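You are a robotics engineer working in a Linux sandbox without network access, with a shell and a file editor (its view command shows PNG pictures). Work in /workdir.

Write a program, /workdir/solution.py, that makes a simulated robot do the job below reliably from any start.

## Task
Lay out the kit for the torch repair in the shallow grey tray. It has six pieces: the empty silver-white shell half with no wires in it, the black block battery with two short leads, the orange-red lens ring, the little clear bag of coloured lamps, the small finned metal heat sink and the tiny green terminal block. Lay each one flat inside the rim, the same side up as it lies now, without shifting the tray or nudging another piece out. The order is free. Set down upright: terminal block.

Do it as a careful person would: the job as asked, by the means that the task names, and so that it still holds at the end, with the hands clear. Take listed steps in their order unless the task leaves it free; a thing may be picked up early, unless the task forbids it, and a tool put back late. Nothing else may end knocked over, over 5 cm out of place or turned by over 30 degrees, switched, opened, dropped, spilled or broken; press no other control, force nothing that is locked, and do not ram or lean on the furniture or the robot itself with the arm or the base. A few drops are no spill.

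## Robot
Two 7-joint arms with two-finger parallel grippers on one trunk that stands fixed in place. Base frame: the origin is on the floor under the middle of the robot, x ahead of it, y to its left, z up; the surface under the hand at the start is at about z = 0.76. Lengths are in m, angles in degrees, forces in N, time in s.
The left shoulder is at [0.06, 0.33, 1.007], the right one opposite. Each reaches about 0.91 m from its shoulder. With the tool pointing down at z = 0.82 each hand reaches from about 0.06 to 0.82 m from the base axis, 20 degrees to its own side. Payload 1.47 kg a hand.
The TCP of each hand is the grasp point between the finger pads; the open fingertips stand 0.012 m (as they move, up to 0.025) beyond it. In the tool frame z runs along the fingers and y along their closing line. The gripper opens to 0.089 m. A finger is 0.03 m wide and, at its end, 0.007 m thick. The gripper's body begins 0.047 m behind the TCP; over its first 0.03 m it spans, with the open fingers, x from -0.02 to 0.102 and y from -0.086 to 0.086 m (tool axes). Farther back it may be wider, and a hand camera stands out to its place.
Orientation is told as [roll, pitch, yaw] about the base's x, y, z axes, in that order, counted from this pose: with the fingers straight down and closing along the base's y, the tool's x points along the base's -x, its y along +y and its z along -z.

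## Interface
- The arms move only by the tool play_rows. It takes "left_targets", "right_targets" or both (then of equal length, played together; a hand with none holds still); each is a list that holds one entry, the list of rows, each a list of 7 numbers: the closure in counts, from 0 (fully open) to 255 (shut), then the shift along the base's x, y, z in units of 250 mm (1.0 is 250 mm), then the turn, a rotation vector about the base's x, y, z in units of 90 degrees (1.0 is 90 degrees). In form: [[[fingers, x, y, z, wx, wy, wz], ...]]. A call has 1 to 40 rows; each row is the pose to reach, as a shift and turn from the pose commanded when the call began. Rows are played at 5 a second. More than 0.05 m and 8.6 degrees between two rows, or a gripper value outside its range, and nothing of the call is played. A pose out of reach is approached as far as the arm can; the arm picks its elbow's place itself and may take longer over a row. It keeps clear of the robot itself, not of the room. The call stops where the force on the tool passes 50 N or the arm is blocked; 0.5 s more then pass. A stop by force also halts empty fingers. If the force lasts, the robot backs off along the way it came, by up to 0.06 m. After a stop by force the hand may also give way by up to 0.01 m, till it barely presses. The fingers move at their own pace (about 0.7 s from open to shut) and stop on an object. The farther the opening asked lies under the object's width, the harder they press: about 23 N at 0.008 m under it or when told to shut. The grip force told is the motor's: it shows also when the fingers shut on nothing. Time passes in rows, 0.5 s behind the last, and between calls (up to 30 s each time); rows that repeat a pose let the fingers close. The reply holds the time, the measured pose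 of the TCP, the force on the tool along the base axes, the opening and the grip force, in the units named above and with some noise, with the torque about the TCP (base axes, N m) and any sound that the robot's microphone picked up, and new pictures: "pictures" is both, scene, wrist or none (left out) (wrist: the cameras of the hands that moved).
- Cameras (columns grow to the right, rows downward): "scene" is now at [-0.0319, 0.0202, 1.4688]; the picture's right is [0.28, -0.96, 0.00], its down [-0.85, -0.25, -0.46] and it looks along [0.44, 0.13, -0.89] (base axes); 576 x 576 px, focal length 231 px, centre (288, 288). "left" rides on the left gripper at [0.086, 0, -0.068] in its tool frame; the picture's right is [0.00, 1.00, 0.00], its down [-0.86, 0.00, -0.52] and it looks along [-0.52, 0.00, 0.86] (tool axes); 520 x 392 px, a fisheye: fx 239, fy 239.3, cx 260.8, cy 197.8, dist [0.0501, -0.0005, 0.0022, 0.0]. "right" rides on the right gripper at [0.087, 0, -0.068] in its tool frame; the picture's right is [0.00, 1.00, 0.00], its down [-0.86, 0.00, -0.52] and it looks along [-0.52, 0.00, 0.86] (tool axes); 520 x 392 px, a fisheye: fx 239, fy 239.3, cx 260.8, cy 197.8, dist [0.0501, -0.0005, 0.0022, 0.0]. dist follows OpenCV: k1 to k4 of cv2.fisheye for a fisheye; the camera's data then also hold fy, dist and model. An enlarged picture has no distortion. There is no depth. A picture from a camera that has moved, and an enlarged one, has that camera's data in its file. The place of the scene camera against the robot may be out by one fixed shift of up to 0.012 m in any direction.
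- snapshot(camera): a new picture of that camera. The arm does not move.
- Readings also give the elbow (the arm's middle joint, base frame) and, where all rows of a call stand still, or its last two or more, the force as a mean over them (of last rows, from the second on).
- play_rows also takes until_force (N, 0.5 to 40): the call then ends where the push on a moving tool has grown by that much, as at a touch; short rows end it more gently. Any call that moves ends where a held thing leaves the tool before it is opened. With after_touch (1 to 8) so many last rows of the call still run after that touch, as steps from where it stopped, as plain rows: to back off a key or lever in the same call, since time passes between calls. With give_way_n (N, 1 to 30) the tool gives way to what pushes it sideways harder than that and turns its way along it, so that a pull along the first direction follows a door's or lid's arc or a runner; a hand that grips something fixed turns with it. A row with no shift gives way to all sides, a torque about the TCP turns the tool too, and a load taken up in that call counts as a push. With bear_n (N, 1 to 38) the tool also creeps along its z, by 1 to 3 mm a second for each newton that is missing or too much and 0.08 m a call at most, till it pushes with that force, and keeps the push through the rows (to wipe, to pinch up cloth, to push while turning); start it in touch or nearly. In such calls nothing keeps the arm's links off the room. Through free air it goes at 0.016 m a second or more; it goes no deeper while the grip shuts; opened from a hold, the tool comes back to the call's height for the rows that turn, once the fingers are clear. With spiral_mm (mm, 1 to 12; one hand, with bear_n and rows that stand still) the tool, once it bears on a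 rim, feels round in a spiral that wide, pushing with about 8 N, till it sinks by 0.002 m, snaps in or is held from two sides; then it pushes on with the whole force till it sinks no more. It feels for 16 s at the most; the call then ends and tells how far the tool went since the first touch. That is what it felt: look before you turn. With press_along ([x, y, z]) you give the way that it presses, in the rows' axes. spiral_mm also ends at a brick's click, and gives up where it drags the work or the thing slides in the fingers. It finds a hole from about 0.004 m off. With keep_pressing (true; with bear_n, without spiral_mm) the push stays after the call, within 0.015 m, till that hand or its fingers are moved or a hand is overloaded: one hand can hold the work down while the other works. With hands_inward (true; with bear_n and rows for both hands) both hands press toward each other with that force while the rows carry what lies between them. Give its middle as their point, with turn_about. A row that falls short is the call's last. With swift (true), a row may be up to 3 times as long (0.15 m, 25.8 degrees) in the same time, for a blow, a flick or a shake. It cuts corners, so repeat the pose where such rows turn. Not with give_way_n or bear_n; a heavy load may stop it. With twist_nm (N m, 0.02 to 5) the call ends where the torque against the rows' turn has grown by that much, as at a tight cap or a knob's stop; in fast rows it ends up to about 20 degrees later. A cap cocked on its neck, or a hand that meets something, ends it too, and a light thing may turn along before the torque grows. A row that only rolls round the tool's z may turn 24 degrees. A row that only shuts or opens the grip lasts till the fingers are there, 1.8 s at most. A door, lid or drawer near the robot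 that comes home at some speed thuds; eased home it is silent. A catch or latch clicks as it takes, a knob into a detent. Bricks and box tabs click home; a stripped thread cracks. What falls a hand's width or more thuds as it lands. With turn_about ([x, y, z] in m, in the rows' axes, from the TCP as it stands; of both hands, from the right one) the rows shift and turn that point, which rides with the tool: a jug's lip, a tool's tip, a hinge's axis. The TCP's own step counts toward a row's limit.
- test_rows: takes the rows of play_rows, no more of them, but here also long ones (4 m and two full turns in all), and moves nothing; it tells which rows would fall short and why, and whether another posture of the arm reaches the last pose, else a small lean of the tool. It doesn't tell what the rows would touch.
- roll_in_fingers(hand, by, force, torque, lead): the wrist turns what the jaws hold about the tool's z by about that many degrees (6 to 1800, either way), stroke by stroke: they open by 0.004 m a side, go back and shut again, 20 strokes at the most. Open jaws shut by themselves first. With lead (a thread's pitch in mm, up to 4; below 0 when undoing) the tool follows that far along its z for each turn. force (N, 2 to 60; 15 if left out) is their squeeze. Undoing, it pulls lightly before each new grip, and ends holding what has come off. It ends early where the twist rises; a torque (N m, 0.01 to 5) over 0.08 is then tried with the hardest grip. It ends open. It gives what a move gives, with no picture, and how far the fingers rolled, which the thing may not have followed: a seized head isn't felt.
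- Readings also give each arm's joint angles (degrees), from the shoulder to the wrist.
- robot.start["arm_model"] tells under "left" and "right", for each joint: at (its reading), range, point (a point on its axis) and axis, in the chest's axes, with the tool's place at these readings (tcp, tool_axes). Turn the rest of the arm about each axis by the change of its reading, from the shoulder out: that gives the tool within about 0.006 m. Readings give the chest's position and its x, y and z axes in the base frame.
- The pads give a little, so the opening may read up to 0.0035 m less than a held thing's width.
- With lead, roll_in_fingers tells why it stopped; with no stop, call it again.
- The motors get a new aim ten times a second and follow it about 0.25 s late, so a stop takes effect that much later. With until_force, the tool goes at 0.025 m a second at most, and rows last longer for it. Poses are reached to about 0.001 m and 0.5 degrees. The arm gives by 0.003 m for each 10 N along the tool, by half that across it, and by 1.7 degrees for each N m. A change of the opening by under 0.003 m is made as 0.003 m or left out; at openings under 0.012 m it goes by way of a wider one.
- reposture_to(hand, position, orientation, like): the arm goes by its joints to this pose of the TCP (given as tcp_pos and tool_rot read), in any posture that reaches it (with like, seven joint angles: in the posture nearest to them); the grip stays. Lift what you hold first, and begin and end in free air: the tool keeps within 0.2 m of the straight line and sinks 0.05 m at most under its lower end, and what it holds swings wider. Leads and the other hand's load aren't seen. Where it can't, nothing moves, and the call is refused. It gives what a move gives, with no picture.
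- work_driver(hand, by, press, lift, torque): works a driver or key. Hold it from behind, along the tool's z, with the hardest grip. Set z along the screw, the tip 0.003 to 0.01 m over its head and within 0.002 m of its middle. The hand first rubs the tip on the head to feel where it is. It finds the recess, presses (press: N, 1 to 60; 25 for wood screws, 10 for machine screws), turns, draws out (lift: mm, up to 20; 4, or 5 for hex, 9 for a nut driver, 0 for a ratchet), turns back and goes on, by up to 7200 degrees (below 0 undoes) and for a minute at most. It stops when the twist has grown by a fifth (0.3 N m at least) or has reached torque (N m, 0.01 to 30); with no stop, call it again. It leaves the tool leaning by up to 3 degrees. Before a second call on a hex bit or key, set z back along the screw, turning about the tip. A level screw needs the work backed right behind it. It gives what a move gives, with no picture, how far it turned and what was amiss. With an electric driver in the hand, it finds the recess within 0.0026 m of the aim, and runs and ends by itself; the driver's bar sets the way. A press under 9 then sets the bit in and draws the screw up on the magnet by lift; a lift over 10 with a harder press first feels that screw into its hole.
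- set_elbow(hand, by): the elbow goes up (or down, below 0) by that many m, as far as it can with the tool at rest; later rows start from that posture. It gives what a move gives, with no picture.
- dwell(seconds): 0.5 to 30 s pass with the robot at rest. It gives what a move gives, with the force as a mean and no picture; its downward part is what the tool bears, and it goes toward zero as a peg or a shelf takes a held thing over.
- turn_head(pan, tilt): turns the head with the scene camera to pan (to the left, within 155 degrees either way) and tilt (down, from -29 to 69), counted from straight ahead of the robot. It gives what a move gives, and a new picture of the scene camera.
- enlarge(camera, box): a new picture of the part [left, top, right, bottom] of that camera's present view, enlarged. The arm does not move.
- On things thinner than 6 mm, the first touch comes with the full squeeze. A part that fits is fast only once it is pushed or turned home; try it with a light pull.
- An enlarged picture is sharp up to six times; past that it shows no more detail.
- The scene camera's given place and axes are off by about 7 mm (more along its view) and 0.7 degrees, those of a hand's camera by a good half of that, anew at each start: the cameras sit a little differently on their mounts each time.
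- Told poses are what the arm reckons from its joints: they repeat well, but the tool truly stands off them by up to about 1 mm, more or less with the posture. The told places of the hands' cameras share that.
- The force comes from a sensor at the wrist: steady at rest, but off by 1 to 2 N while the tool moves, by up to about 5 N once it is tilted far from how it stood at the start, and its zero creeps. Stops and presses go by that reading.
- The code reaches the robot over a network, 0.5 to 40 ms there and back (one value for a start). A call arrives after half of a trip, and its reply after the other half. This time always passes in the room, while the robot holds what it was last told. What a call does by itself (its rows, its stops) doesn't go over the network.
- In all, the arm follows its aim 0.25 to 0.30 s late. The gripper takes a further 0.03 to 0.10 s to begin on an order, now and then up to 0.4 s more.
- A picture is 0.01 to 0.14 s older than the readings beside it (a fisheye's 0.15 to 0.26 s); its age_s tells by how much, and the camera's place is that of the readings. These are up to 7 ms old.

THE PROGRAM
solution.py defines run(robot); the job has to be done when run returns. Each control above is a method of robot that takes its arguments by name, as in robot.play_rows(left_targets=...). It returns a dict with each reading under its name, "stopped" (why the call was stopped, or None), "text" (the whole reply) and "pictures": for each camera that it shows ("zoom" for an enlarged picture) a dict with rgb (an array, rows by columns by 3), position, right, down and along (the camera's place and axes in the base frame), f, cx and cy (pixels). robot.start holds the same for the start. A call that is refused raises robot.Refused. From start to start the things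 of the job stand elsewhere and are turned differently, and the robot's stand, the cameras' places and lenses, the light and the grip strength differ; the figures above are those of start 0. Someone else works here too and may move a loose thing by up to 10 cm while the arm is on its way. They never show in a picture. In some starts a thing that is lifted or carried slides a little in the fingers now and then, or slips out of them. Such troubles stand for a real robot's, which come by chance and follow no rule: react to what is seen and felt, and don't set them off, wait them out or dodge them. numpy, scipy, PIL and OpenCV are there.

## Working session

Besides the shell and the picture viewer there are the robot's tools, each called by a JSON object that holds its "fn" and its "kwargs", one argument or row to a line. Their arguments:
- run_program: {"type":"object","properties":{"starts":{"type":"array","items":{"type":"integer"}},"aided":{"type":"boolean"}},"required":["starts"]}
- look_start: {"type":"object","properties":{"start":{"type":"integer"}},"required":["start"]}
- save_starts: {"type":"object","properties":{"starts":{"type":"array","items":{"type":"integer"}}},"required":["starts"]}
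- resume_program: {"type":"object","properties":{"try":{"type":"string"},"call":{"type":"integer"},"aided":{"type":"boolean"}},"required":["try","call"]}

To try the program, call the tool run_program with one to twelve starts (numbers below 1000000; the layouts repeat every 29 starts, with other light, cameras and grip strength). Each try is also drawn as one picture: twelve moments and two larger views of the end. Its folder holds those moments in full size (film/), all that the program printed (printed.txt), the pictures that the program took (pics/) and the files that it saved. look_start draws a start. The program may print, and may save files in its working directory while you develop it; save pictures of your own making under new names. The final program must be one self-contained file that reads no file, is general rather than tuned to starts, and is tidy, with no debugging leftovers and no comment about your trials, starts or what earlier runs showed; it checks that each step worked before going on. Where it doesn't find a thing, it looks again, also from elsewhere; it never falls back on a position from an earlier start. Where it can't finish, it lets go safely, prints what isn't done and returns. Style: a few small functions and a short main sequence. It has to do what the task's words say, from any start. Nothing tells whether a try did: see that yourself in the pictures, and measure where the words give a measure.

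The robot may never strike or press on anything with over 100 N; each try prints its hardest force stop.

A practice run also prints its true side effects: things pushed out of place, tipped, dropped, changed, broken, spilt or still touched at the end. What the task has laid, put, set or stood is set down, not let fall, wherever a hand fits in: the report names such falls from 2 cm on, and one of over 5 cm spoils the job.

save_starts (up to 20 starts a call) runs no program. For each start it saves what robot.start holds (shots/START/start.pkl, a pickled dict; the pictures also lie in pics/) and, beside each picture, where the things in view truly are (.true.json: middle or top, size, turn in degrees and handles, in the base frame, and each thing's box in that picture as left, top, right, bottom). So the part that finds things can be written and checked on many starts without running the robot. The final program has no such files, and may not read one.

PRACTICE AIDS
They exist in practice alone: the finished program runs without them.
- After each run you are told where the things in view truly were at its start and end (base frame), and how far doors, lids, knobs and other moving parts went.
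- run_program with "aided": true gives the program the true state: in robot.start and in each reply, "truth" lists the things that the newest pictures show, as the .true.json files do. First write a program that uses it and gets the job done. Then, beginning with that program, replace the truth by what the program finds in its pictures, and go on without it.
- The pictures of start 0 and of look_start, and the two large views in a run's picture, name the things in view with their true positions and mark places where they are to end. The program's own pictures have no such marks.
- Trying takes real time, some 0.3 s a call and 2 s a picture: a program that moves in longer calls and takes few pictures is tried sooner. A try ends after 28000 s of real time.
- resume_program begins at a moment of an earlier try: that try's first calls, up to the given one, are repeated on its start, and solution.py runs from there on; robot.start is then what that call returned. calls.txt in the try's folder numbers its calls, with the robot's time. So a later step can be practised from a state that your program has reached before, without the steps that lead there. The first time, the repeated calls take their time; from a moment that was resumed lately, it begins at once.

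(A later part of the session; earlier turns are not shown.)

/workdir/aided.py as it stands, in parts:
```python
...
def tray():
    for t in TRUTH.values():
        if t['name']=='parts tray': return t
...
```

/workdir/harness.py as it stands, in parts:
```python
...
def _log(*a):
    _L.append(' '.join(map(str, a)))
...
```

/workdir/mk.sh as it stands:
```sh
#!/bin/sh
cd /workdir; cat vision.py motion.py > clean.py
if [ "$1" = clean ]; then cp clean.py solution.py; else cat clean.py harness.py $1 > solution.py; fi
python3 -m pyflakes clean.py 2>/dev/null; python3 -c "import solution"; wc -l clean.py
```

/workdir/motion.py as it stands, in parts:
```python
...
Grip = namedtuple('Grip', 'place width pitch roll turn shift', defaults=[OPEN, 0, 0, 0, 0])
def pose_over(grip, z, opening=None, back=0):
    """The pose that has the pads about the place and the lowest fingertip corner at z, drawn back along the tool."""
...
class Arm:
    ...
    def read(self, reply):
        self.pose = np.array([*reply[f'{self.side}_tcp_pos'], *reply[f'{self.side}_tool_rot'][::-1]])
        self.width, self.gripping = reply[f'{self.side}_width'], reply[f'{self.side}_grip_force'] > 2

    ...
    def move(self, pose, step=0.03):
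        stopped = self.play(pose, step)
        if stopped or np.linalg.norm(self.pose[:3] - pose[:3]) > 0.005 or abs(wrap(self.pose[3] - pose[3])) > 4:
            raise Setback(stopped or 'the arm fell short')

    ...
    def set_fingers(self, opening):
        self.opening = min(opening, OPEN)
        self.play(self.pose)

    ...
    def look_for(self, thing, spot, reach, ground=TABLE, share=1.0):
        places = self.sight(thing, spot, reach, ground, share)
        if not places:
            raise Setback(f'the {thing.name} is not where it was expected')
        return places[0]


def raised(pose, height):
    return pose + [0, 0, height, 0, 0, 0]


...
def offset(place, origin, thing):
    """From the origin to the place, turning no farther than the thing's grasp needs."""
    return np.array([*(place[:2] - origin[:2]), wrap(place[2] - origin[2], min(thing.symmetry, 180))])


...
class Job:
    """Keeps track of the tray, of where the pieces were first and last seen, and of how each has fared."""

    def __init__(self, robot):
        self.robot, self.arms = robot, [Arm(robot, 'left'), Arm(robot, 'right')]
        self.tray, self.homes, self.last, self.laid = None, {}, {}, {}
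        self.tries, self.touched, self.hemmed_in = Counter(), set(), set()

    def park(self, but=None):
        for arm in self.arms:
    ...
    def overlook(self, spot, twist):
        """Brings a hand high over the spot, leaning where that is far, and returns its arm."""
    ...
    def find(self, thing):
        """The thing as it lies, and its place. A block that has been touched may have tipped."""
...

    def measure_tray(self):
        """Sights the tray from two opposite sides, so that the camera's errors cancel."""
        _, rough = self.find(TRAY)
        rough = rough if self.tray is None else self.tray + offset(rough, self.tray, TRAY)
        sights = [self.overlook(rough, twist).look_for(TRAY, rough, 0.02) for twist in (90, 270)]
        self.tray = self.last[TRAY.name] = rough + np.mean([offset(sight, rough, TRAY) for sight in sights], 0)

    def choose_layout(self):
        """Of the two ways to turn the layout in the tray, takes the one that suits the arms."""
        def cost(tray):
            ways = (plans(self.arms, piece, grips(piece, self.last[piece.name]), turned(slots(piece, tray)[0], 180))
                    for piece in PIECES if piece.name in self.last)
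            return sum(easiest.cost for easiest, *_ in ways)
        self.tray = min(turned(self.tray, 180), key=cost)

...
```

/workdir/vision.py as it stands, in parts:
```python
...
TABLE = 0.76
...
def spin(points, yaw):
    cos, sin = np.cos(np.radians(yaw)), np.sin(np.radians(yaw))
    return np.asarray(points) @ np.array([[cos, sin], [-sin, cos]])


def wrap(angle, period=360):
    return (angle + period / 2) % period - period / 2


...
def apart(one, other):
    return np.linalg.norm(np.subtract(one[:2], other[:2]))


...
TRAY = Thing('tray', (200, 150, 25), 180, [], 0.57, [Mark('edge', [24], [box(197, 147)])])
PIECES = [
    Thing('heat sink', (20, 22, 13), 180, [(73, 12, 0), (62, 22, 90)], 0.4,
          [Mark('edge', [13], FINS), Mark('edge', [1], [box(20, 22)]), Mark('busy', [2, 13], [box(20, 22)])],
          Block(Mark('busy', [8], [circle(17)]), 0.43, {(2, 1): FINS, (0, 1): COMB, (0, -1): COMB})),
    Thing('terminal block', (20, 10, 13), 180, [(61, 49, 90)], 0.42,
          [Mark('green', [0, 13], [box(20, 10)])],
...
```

```bash
cd /workdir && cat sm.py && cat harness.py && ls runs | tail -5 && ls runs/$(ls runs | tail -1)
```

```text
import sys,glob,re,pickle,collections,numpy as np
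runs=[r for p in sys.argv[1:] for r in sorted(glob.glob(f'runs/{p}*'),key=lambda s:int(s.split('start')[1]))]
for r in runs:
    L=open(r+'/log.txt').read().split('\n')
    ends=[l for l in L if l.startswith('END')]
    e=[[float(x) for x in re.search(r'\[(.*?)\]',l).group(1).split()] for l in ends]
    tilt=[l.split('tilt')[1].split()[0] for l in ends]
    te=[l.split('err')[1] for l in L if l.startswith('== FETCH') and 'None' not in l]
    print(r[5:],'maxerr',np.abs(e).max(0) if e else None,'tilt',''.join(tilt),'tray',te[-1] if te else None,'plans',[(l.split('[')[0].split()[-2:][0]+l.split('[')[0].split()[-1][0]+l[l.rfind('('):].replace(' ','').replace('(0,0)','')) for l in L if 'PLAN' in l])
    for l in L:
        if (l.startswith('PRINT') and 'All six' not in l) or 'REFUSED' in l or 'TEST' in l or 'Trace' in l or 'LIES' in l or 'DROP' in l or 'sound' in l or 'heard' in l: print('     ',l[:200])


# ================= dev harness
import pickle, time, traceback
_TN = {'parts tray': 'tray', 'upper torch shell': 'shell half', 'lens ring': 'lens ring', 'small parts bag': 'bag of lamps', 'torch battery': 'battery', 'used heat sink': 'heat sink', 'terminal block': 'terminal block'}
_T, _L, _REC, _N = {}, [], [], [0, 0]
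def _log(*a):
    _L.append(' '.join(map(str, a)))
def _true(name):
    t = _T.get(name)
    if t is None: return None
    o = {'battery': (-.008, -.0095), 'shell half': (0, -.00195)}.get(name, (0, 0))
    return np.array([*(np.array(t['centre'][:2]) + spin(o, t['yaw'])), t['yaw'] + (90 if name in ('bag of lamps', 'heat sink') else 0)])
class _Proxy:
    def __init__(s, r): s.r = r; s.start = r.start; s.Refused = r.Refused; s.note(r.start)
    def note(s, r):
        if r.get('pictures'): _N[1] += 1
        for t in r.get('truth', []):
            if t['name'] in _TN and 'centre' in t and 'size' in t: _T[_TN[t['name']]] = t
    def __getattr__(s, n):
        def f(**k):
            _N[0] += 1
            try: r = getattr(s.r, n)(**k)
            except s.r.Refused as e: _log(_N[0], n, 'REFUSED', e, k if n != 'play_rows' else ''); raise
            s.note(r)
            h = k.get('hand') or ('left' if 'left_targets' in k else 'right')
            if n in ('play_rows', 'reposture_to'):
                _log(_N[0], n[:4], h[0], len(k.get(h + '_targets', [[]])[0]), 'F' if 'until_force' in k else '', r[h + '_tcp_pos'], r[h + '_tool_rot'], r[h + '_width'], r[h + '_grip_force'], r[h + '_contact_force'], np.round(r[h + '_joint angles']).astype(int).tolist(), r['time_s'], (r['stopped'] or '')[:90], *[l for l in r['text'].split('\n') if 'sound' in l or 'heard' in l])
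            if n == 'test_rows' and 'every row is in reach' not in r['text']: _log(_N[0], 'TEST', r['text'][:300])
            return r
        return f
_locate, _matches, _ready, _fetch = locate, matches, Job.get_ready, Job.fetch
_S = []
def matches(*a):
    m = _matches(*a)
    if a[-1] == 1: _S.extend(m)
    return m
def locate(picture, thing, centre, reach, ground=TABLE, share=1.0):
    _S.clear(); t0 = time.process_time()
    out = _locate(picture, thing, centre, reach, ground, share)
    t = _true(thing.name); S = sorted(_S, key=lambda m: -m[0])
    def err(p):
        if t is None: return np.round(p, 3).tolist()
        d = offset(p, t, thing); return np.round([*spin(d[:2], -t[2]) * 1000, d[2]], 1).tolist()
    _log('   LOC', f'pic{_N[1] - 1}', thing.name, reach, 'need %.2f' % (share * thing.least_score), [('%.2f' % s, err(p)) for s, p in S], '%.1fs' % (time.process_time() - t0))
    _REC.append(dict(pic=_N[1] - 1, cam={k: v for k, v in picture.items() if k != 'rgb'}, name=thing.name, centre=centre, reach=reach, ground=ground, share=share, found=S, true=t, truth=dict(_T)))
    return out
def _r(self, piece, place):
    p = _ready(self, piece, place); _log('   PLAN', piece.name, '%.0f' % p.cost, p.arm.side, p.pick.place.round(3), p.put.place.round(3), (p.pick.pitch, p.pick.roll) + ((p.put.pitch, int(p.pick.shift * 1000), p.pick.turn) if self.ground(p.put.place) == TABLE else ())); return p
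def _f(self, piece):
    t = _true('tray')
    _log('== FETCH', piece.name, 'tray', self.tray.round(4), 'err', None if t is None else (offset(self.tray, t, TRAY) * [1000, 1000, 1]).round(1))
    _JOB[:] = [self]
    _fetch(self, piece)
_JOB = []
_hil = how_it_lies
def how_it_lies(pictures, piece, spot, ground):
    fit, lying, place = _hil(pictures, piece, spot, ground); t = _T.get(piece.name)
    if t: _log('   LIES', f'pic{_N[1] - 1}', piece.name, len(pictures), 'fit %.2f' % fit, np.round(lying.size), 'up' if lying.marks else 'tipped', 'truth', t['tilt'], t['foot_top_z'], 'spot off', ((spot[:2] - t['centre'][:2]) * 1000).round(), 'err', ((place[:2] - t['centre'][:2]) * 1000).round(), 'yaw', place[2], t['yaw'])
    return fit, lying, place
Job.get_ready, Job.fetch = _r, _f
_run, _print = run, print
def print(*a):
    _log('PRINT', *a); _print(*[str(x)[:140] for x in a])
def run(robot):
    np.set_printoptions(suppress=True)
    try: _run(_Proxy(robot))
    except Exception: _log(traceback.format_exc()); raise
    finally:
        t = _true('tray')
        if _JOB and t is not None:
            t = _JOB[0].tray + offset(t, _JOB[0].tray, TRAY)
            for p in PIECES:
                q = _true(p.name)
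                if q is not None:
                    d = offset(q, slots(p, t)[0], p); _log('END', p.name, np.round([*spin(d[:2], -t[2]) * 1000, d[2]], 1), 'tilt', _T[p.name]['tilt'], _T[p.name]['foot_top_z'])
        open('log.txt', 'w').write('\n'.join(_L) + '\n'); pickle.dump(_REC, open('rec.pkl', 'wb'))
026_start46
026_start50
027_start31
028_start27
028_start42
calls.txt
film
film.png
log.txt
pics
printed.txt
rec.pkl
solution.py
```

```bash
cd /workdir && python3 - <<'E'
s=open('motion.py').read()
old=s[s.index('    def measure_tray(self):'):s.index('    def choose_layout(self):')]
new='''    def measure_tray(self):
        """Sights the tray from two opposite sides, so that the camera's errors cancel. Laid pieces move with it."""
        _, found = self.find(TRAY)
        old = found if self.tray is None else self.tray
        rough = old + offset(found, old, TRAY)
        sights = [self.overlook(rough, twist).look_for(TRAY, rough, 0.02) for twist in (90, 270)]
        self.tray = self.last[TRAY.name] = rough + np.mean([offset(sight, rough, TRAY) for sight in sights], 0)
        self.laid = {name: self.tray + [*spin(place[:2] - old[:2], self.tray[2] - old[2]), place[2] - old[2]]
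                     for name, place in self.laid.items()}

'''
s=s.replace(old,new)
s=s.replace('"""Keeps track of the tray, of where the pieces were first and last seen, and of how each has fared."""','"""Keeps track of the tray, of where each piece was first seen, last seen and laid, and of how it has fared."""')
open('motion.py','w').write(s)
E
cat x5.py
cat > x6.py <<'E'


# practice only: drag the tray by its wall after three pieces are laid
_f6, _done6 = Job.fetch, []
def _fetch6(self, piece):
    if len(self.laid) == 3 and not _done6:
        _done6.append(1)
        side = max((1, -1), key=lambda s: -apart(self.tray[:2] + spin([-0.04, s * 0.0735], self.tray[2]), [0.45, 0]))
        spot = self.tray + [*spin([-0.04, side * 0.0735], self.tray[2]), 0]
        arm = self.overlook(spot, 180)
        g = Grip(np.array([*spot[:2], arm.pose[3] + wrap(spot[2] - arm.pose[3], 180)]), 0.003)
        arm.set_fingers(0.02)
        arm.move(pose_over(g, TABLE + 0.05)); arm.move(pose_over(g, TABLE + 0.01), 0.01)
        arm.set_fingers(0)
        away = self.tray[:2] - np.mean([self.last[p.name][:2] for p in PIECES if p.name not in self.laid], 0)
        away = away / np.linalg.norm(away) * 0.045
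        arm.move(arm.pose + [*away, 0, 12, 0, 0], 0.006)
        arm.set_fingers(0.02); arm.move(raised(arm.pose, 0.05), 0.012)
        _log('DROP tray moved', away)
    _f6(self, piece)
Job.fetch = _fetch6
E
./mk.sh x6.py
```

```text
# ---- experiment: after a given piece is laid, shift an earlier one (as the other worker might)
_MOVES = {0: ('battery', 'heat sink', (0, 25, 0)), 1: ('shell half', 'lens ring', None)}
_inspect, _DONE = Job.inspect, []
def _i(self):
    after, name, to = _MOVES[int(self.tray[0] > .38)]
    if after in self.laid and not _DONE:
        _DONE.append(1)
        piece = next(p for p in PIECES if p.name == name); place = self.laid[name]
        arm = self.overlook(place, 180); yaw = arm.pose[3] + wrap(self.tray[2] - arm.pose[3], 180)
        if to:
            arm.set_fingers(0); g = Grip([*place[:2], yaw], 0); arm.move(pose_over(g, TABLE + .048)); arm.feel_down(pose_over(g, TABLE + .017))
            arm.play(raised(arm.pose, -.001)); arm.play(arm.pose + [*(spin([-20, 14], self.tray[2]) / 1000), 0, 0, 0, 0], .003, bear_n=2)
            arm.play(arm.pose + [*(spin([-45, 0], self.tray[2]) / 1000), 0, 0, 0, 0], .003, bear_n=2)
            arm.move(raised(arm.pose, .04)); arm.set_fingers(OPEN)
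        else:
            g = Grip([*(place[:2] + spin([.023, 0], self.tray[2])), yaw + 90], .004)
            arm.set_fingers(.02); arm.move(pose_over(g, TABLE + .048)); arm.feel_down(pose_over(g, TABLE + .009)); arm.set_fingers(0)
            arm.move(raised(arm.pose, .04)); arm.move(arm.pose + [*spin([0, .095], self.tray[2]), 0, 0, 0, 0]); arm.feel_down(raised(arm.pose, -.044)); arm.set_fingers(.02); arm.move(raised(arm.pose, .04))
    _inspect(self)
Job.inspect = _i
TRIES = 6
758 clean.py
```

{"fn": "run_program", "kwargs": {
  "starts": [27,42],
  "aided": true
}}

```text
start 27: the program ran to its end; ended at 501 s after 383 calls; force stops 0; side effects: parts tray was pushed out of place; picture: runs/029_start27/film.png
truly, at the start (base frame, m): lens ring middle [0.73, 0.037, 0.765], turned -90.0 degrees; parts tray top [0.327, 0.024, 0.764], turned -180.0 degrees; upper torch shell middle [0.261, 0.267, 0.771], turned -153.0 degrees; torch battery middle [0.44, -0.149, 0.77], turned 59.0 degrees; small parts bag middle [0.442, -0.344, 0.766], turned 12.0 degrees; used heat sink middle [0.237, -0.249, 0.766], turned -128.0 degrees; terminal block middle [0.454, -0.289, 0.766], turned 82.0 degrees; block battery middle [0.505, -0.279, 0.768], turned 82.0 degrees; phone middle [0.601, 0.236, 0.764], turned -78.0 degrees; red probe middle [0.562, -0.316, 0.765], turned 90.0 degrees; volume knob middle [0.558, 0.314, 0.771], turned to 70.0 degrees (shut 0.0, open 270.0); circuit board middle [0.605, -0.195, 0.767], turned -84.0 degrees; glass fuse middle [0.506, -0.36, 0.763], turned -75.0 degrees; red clip jaw middle [0.63, 0.121, 0.767], turned to -0.0 degrees (shut 0.0, open 14.0); bass knob middle [0.554, 0.333, 0.771], turned to -0.0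 degrees (shut -135.0, open 135.0); stylus middle [0.52, -0.101, 0.764], turned 75.0 degrees
truly, at the end (base frame, m): lens ring middle [0.269, -0.01, 0.769], turned -135.0 degrees; parts tray top [0.269, 0.023, 0.764], turned -169.0 degrees; upper torch shell middle [0.319, 0.037, 0.775], turned 102.0 degrees; torch battery middle [0.199, 0.043, 0.774], turned 101.0 degrees; small parts bag middle [0.256, 0.058, 0.77], turned 12.0 degrees; used heat sink middle [0.199, -0.005, 0.77], turned 102.0 degrees; terminal block middle [0.218, -0.039, 0.77], turned 101.0 degrees; torch tail cap middle [0.57, 0.52, 0.844], turned -90.0 degrees; pocket torch switch middle [0.555, 0.52, 0.802], slid to -0.0 (shut 0.0, open 0.006); pocket torch middle [0.57, 0.52, 0.798], turned -90.0 degrees; red probe lead middle [0.557, -0.498, 0.766]; cell tester sliding contact middle [0.59, 0.695, 0.79], slid to 0.0 (shut 0.0, open 0.012); cell tester middle [0.61, 0.655, 0.776], turned -90.0 degrees; rechargeable cell middle [0.555, 0.792, 0.771], turned -91.0 degrees; glass fuse middle [0.506, -0.36, 0.763], turned -75.0 degrees; screw jar lid middle [0.66, -0.82, 0.979], turned -90.0 degrees
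truly, parts that move: volume knob turns from 0 (shut) to 270 (open) degrees: 70 at the start, 70 to 70 on the way, 70 at the end; red clip jaw turns from 0 (shut) to 14 (open) degrees: -0 at the start, -0 to -0 on the way, -0 at the end; bass knob turns from -135 (shut) to 135 (open) degrees: -0 at the start, -0 to -0 on the way, -0 at the end; pocket torch switch slides from 0 (shut) to 6 (open) mm: -0 at the start, -0 to -0 on the way, -0 at the end; cell tester sliding contact slides from 0 (shut) to 12 (open) mm: 0 at the start, 0 to 0 on the way, 0 at the end; multimeter dial turns from -60 (shut) to 60 (open) degrees: -60 at the start, -60 to -60 on the way, -60 at the end; torch slide switch slides from 0 (shut) to 4 (open) mm: 0 at the start, 0 to 0 on the way, 0 at the end; treble knob turns from -135 (shut) to 135 (open) degrees: 50 at the start, 50 to 50 on the way, 50 at the end
Setback with the heat sink: the heat sink is not where it was expected
Setback with the heat sink: stopped in row 7 (right hand): the held thing left the tool; the commanded pose is now the measured one
The bag of lamps is not at its place in the tray.
All six pieces lie in the tray.

start 42: the program crashed; ended at 147 s after 118 calls; force stops 0; side effects: parts tray is still touched; picture: runs/029_start42/film.png
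truly, at the start (base frame, m): lens ring middle [0.73, 0.037, 0.765], turned -90.0 degrees; parts tray top [0.403, 0.084, 0.764], turned -6.0 degrees; upper torch shell middle [0.287, 0.442, 0.771], turned 11.0 degrees; torch battery middle [0.368, -0.162, 0.77], turned -63.0 degrees; small parts bag middle [0.4, -0.321, 0.766], turned -76.0 degrees; used heat sink middle [0.346, -0.051, 0.766], turned 167.0 degrees; terminal block middle [0.228, -0.224, 0.766], turned 117.0 degrees; parts tray middle [0.403, 0.084, 0.772], turned -6.0 degrees; phone middle [0.601, 0.236, 0.764], turned -78.0 degrees; volume knob middle [0.558, 0.314, 0.771], turned to 70.0 degrees (shut 0.0, open 270.0); bass knob middle [0.554, 0.333, 0.771], turned to -0.0 degrees (shut -135.0, open 135.0); red clip jaw middle [0.63, 0.121, 0.767], turned to -0.0 degrees (shut 0.0, open 14.0); treble knob middle [0.549, 0.352, 0.771], turned to 50.0 degrees (shut -135.0, open 135.0); torch reflector middle [0.611, 0.043, 0.777], turned -58.0 degrees; amplifier middle [0.607, 0.345, 0.77], turned 102.0 degrees; yellow lamp wire middle [0.645, 0.053, 0.779]
truly, at the end (base frame, m): parts tray top [0.403, 0.084, 0.764], turned -5.0 degrees; upper torch shell middle [0.287, 0.442, 0.771], turned 11.0 degrees; torch battery middle [0.359, 0.106, 0.774], turned -94.0 degrees; small parts bag middle [0.4, -0.321, 0.766], turned -76.0 degrees; used heat sink middle [0.33, 0.079, 0.771], turned -94.0 degrees; terminal block middle [0.338, 0.041, 0.771], turned 85.0 degrees; parts tray middle [0.403, 0.084, 0.773], turned -5.0 degrees; stylus middle [0.52, -0.101, 0.764], turned 75.0 degrees; torch reflector middle [0.611, 0.043, 0.777], turned -58.0 degrees; switch cap middle [0.638, 0.034, 0.761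], turned -132.0 degrees; black lamp wire middle [0.639, 0.063, 0.782]; yellow lamp wire middle [0.645, 0.053, 0.779]; red lamp wire middle [0.648, 0.05, 0.781]; red clip jaw middle [0.63, 0.121, 0.767], turned to -0.0 degrees (shut 0.0, open 14.0); red clip middle [0.629, 0.121, 0.764], turned 164.0 degrees; red torch lead middle [0.65, 0.094, 0.775]
truly, parts that move: volume knob turns from 0 (shut) to 270 (open) degrees: 70 at the start, 70 to 70 on the way, 70 at the end; bass knob turns from -135 (shut) to 135 (open) degrees: -0 at the start, -0 to -0 on the way, -0 at the end; red clip jaw turns from 0 (shut) to 14 (open) degrees: -0 at the start, -0 to -0 on the way, -0 at the end; treble knob turns from -135 (shut) to 135 (open) degrees: 50 at the start, 50 to 50 on the way, 50 at the end; pocket torch switch slides from 0 (shut) to 6 (open) mm: -0 at the start, -0 to -0 on the way, -0 at the end; cell tester sliding contact slides from 0 (shut) to 12 (open) mm: 0 at the start, 0 to 0 on the way, 0 at the end
Traceback (most recent call last):
  File "solution.py", line 825, in run
    try: _run(_Proxy(robot))
         ~~~~^^^^^^^^^^^^^^^
  File "solution.py", line 751, in run
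    job.lay_out()
    ~~~~~~~~~~~^^
  File "solution.py", line 735, in lay_out
    self.fetch(piece)
    ~~~~~~~~~~^^^^^^^
  File "solution.py", line 850, in _fetch6
    away = self.tray[:2] - np.mean([self.last[p.name][:2] for p in PIECES if p.name not in self.laid], 0)
                                    ~~~~~~~~~^^^^^^^^
KeyError: 'shell half'
```

View /workdir/runs/029_start27/film.png

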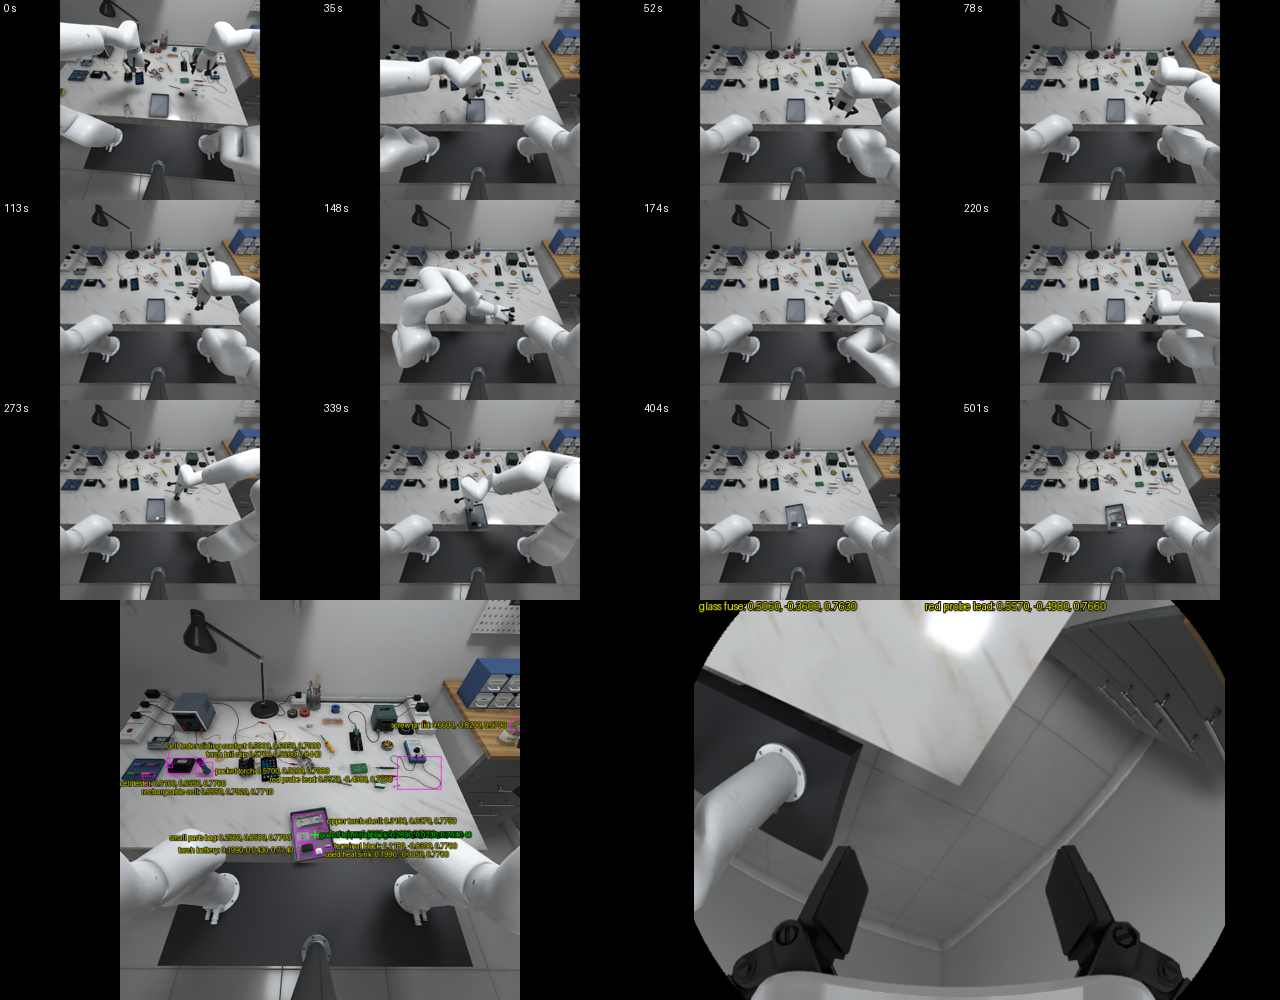

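```bash
cd /workdir && python3 sm.py 029; grep -n "LOC" runs/029_start42/log.txt | head -8; cp motion.py motion_v5.py; cp vision.py vision_v5.py
```

```text
029_start27 maxerr [3.1 2.1 1. ] tilt 000000 tray  [-1.6  0.8  0.7] plans ['42r(-10,6)', '35r(-10,0)', '35l(0,0,60,9,0)', '34r(-10,0)', '35r', '34r', '42r', '23l', '53l(20,0)', '36l(-10,0)']
      PRINT Setback with the heat sink: the heat sink is not where it was expected
      PRINT Setback with the heat sink: stopped in row 7 (right hand): the held thing left the tool; the commanded pose is now the measured one
         LIES pic35 heat sink 3 fit 0.68 [13. 20. 22.] tipped truth 90 [0.76, 0.782] spot off [-1.  0.] err [0. 0.] yaw 150.0 -27.0
         LIES pic45 heat sink 3 fit 0.89 [20 22 13] up truth 0 [0.76, 0.773] spot off [ 0. -1.] err [-0.  0.] yaw 354.0 83.0
      DROP tray moved [-0.04426913  0.0080774 ]
      PRINT The bag of lamps is not at its place in the tray.
029_start42 maxerr [335.9 439.7  74. ] tilt 000000 tray  [0.2 0.3 1.1] plans ['34l', '47r(15,-6)', '37r']
      Traceback (most recent call last):
3:   LOC pic11 tray [0.32 0.55] need 0.51 [('0.81', [-5.2, -0.2, -0.5]), ('0.35', [-116.6, -174.3, -84.9]), ('0.32', [184.7, 106.5, -72.9])] 0.8s
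4:   LOC pic11 heat sink [0.32 0.55] need 0.36 [('0.56', [-0.4, -6.3, 0.1]), ('0.43', [-0.4, -16.1, -1.8]), ('0.33', [193.9, -90.3, 29.0])] 4.5s
5:   LOC pic11 terminal block [0.32 0.55] need 0.38 [('0.76', [7.9, 7.6, -4.5]), ('0.49', [3.7, 8.2, -7.0]), ('0.32', [-180.7, -341.8, 68.0])] 0.5s
6:   LOC pic11 battery [0.32 0.55] need 0.59 [('0.90', [-7.0, -8.0, 0.2]), ('0.39', [-528.4, 582.7, -74.7]), ('0.38', [-211.1, 442.6, -16.7])] 0.8s
7:   LOC pic11 bag of lamps [0.32 0.55] need 0.27 [('0.73', [-11.3, 3.4, 0.8]), ('0.16', [279.2, 514.7, 1.5]), ('0.15', [368.7, 469.3, -75.0])] 3.3s
8:   LOC pic11 lens ring [0.32 0.55] need 0.27 [('0.60', [4.4, -4.4, 0.2]), ('0.12', [-87.6, -125.2, -0.4]), ('0.09', [-360.4, 24.4, 0.2])] 0.6s
9:   LOC pic11 shell half [0.32 0.55] need 0.45 [('0.44', [4.5, 3.7, 1.7]), ('0.39', [166.3, -919.0, 0.9]), ('0.38', [367.8, -777.4, -11.2])] 5.4s
11:   LOC pic13 tray 0.115 need 0.57 [('0.86', [-1.0, 0.8, 1.1]), ('0.25', [-82.8, -112.6, -83.3]), ('0.24', [-105.2, 85.2, -83.3])] 0.5s
```

```bash
cd /workdir && ./mk.sh clean && tail -5 solution.py
```

```text
758 clean.py
        job.recover()
    with suppress(Setback):
        job.park()
    missing = [piece.name for piece in PIECES if piece.name not in job.laid]
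    print(f'Not laid in the tray: {", ".join(missing)}.' if missing else 'All six pieces lie in the tray.')
```

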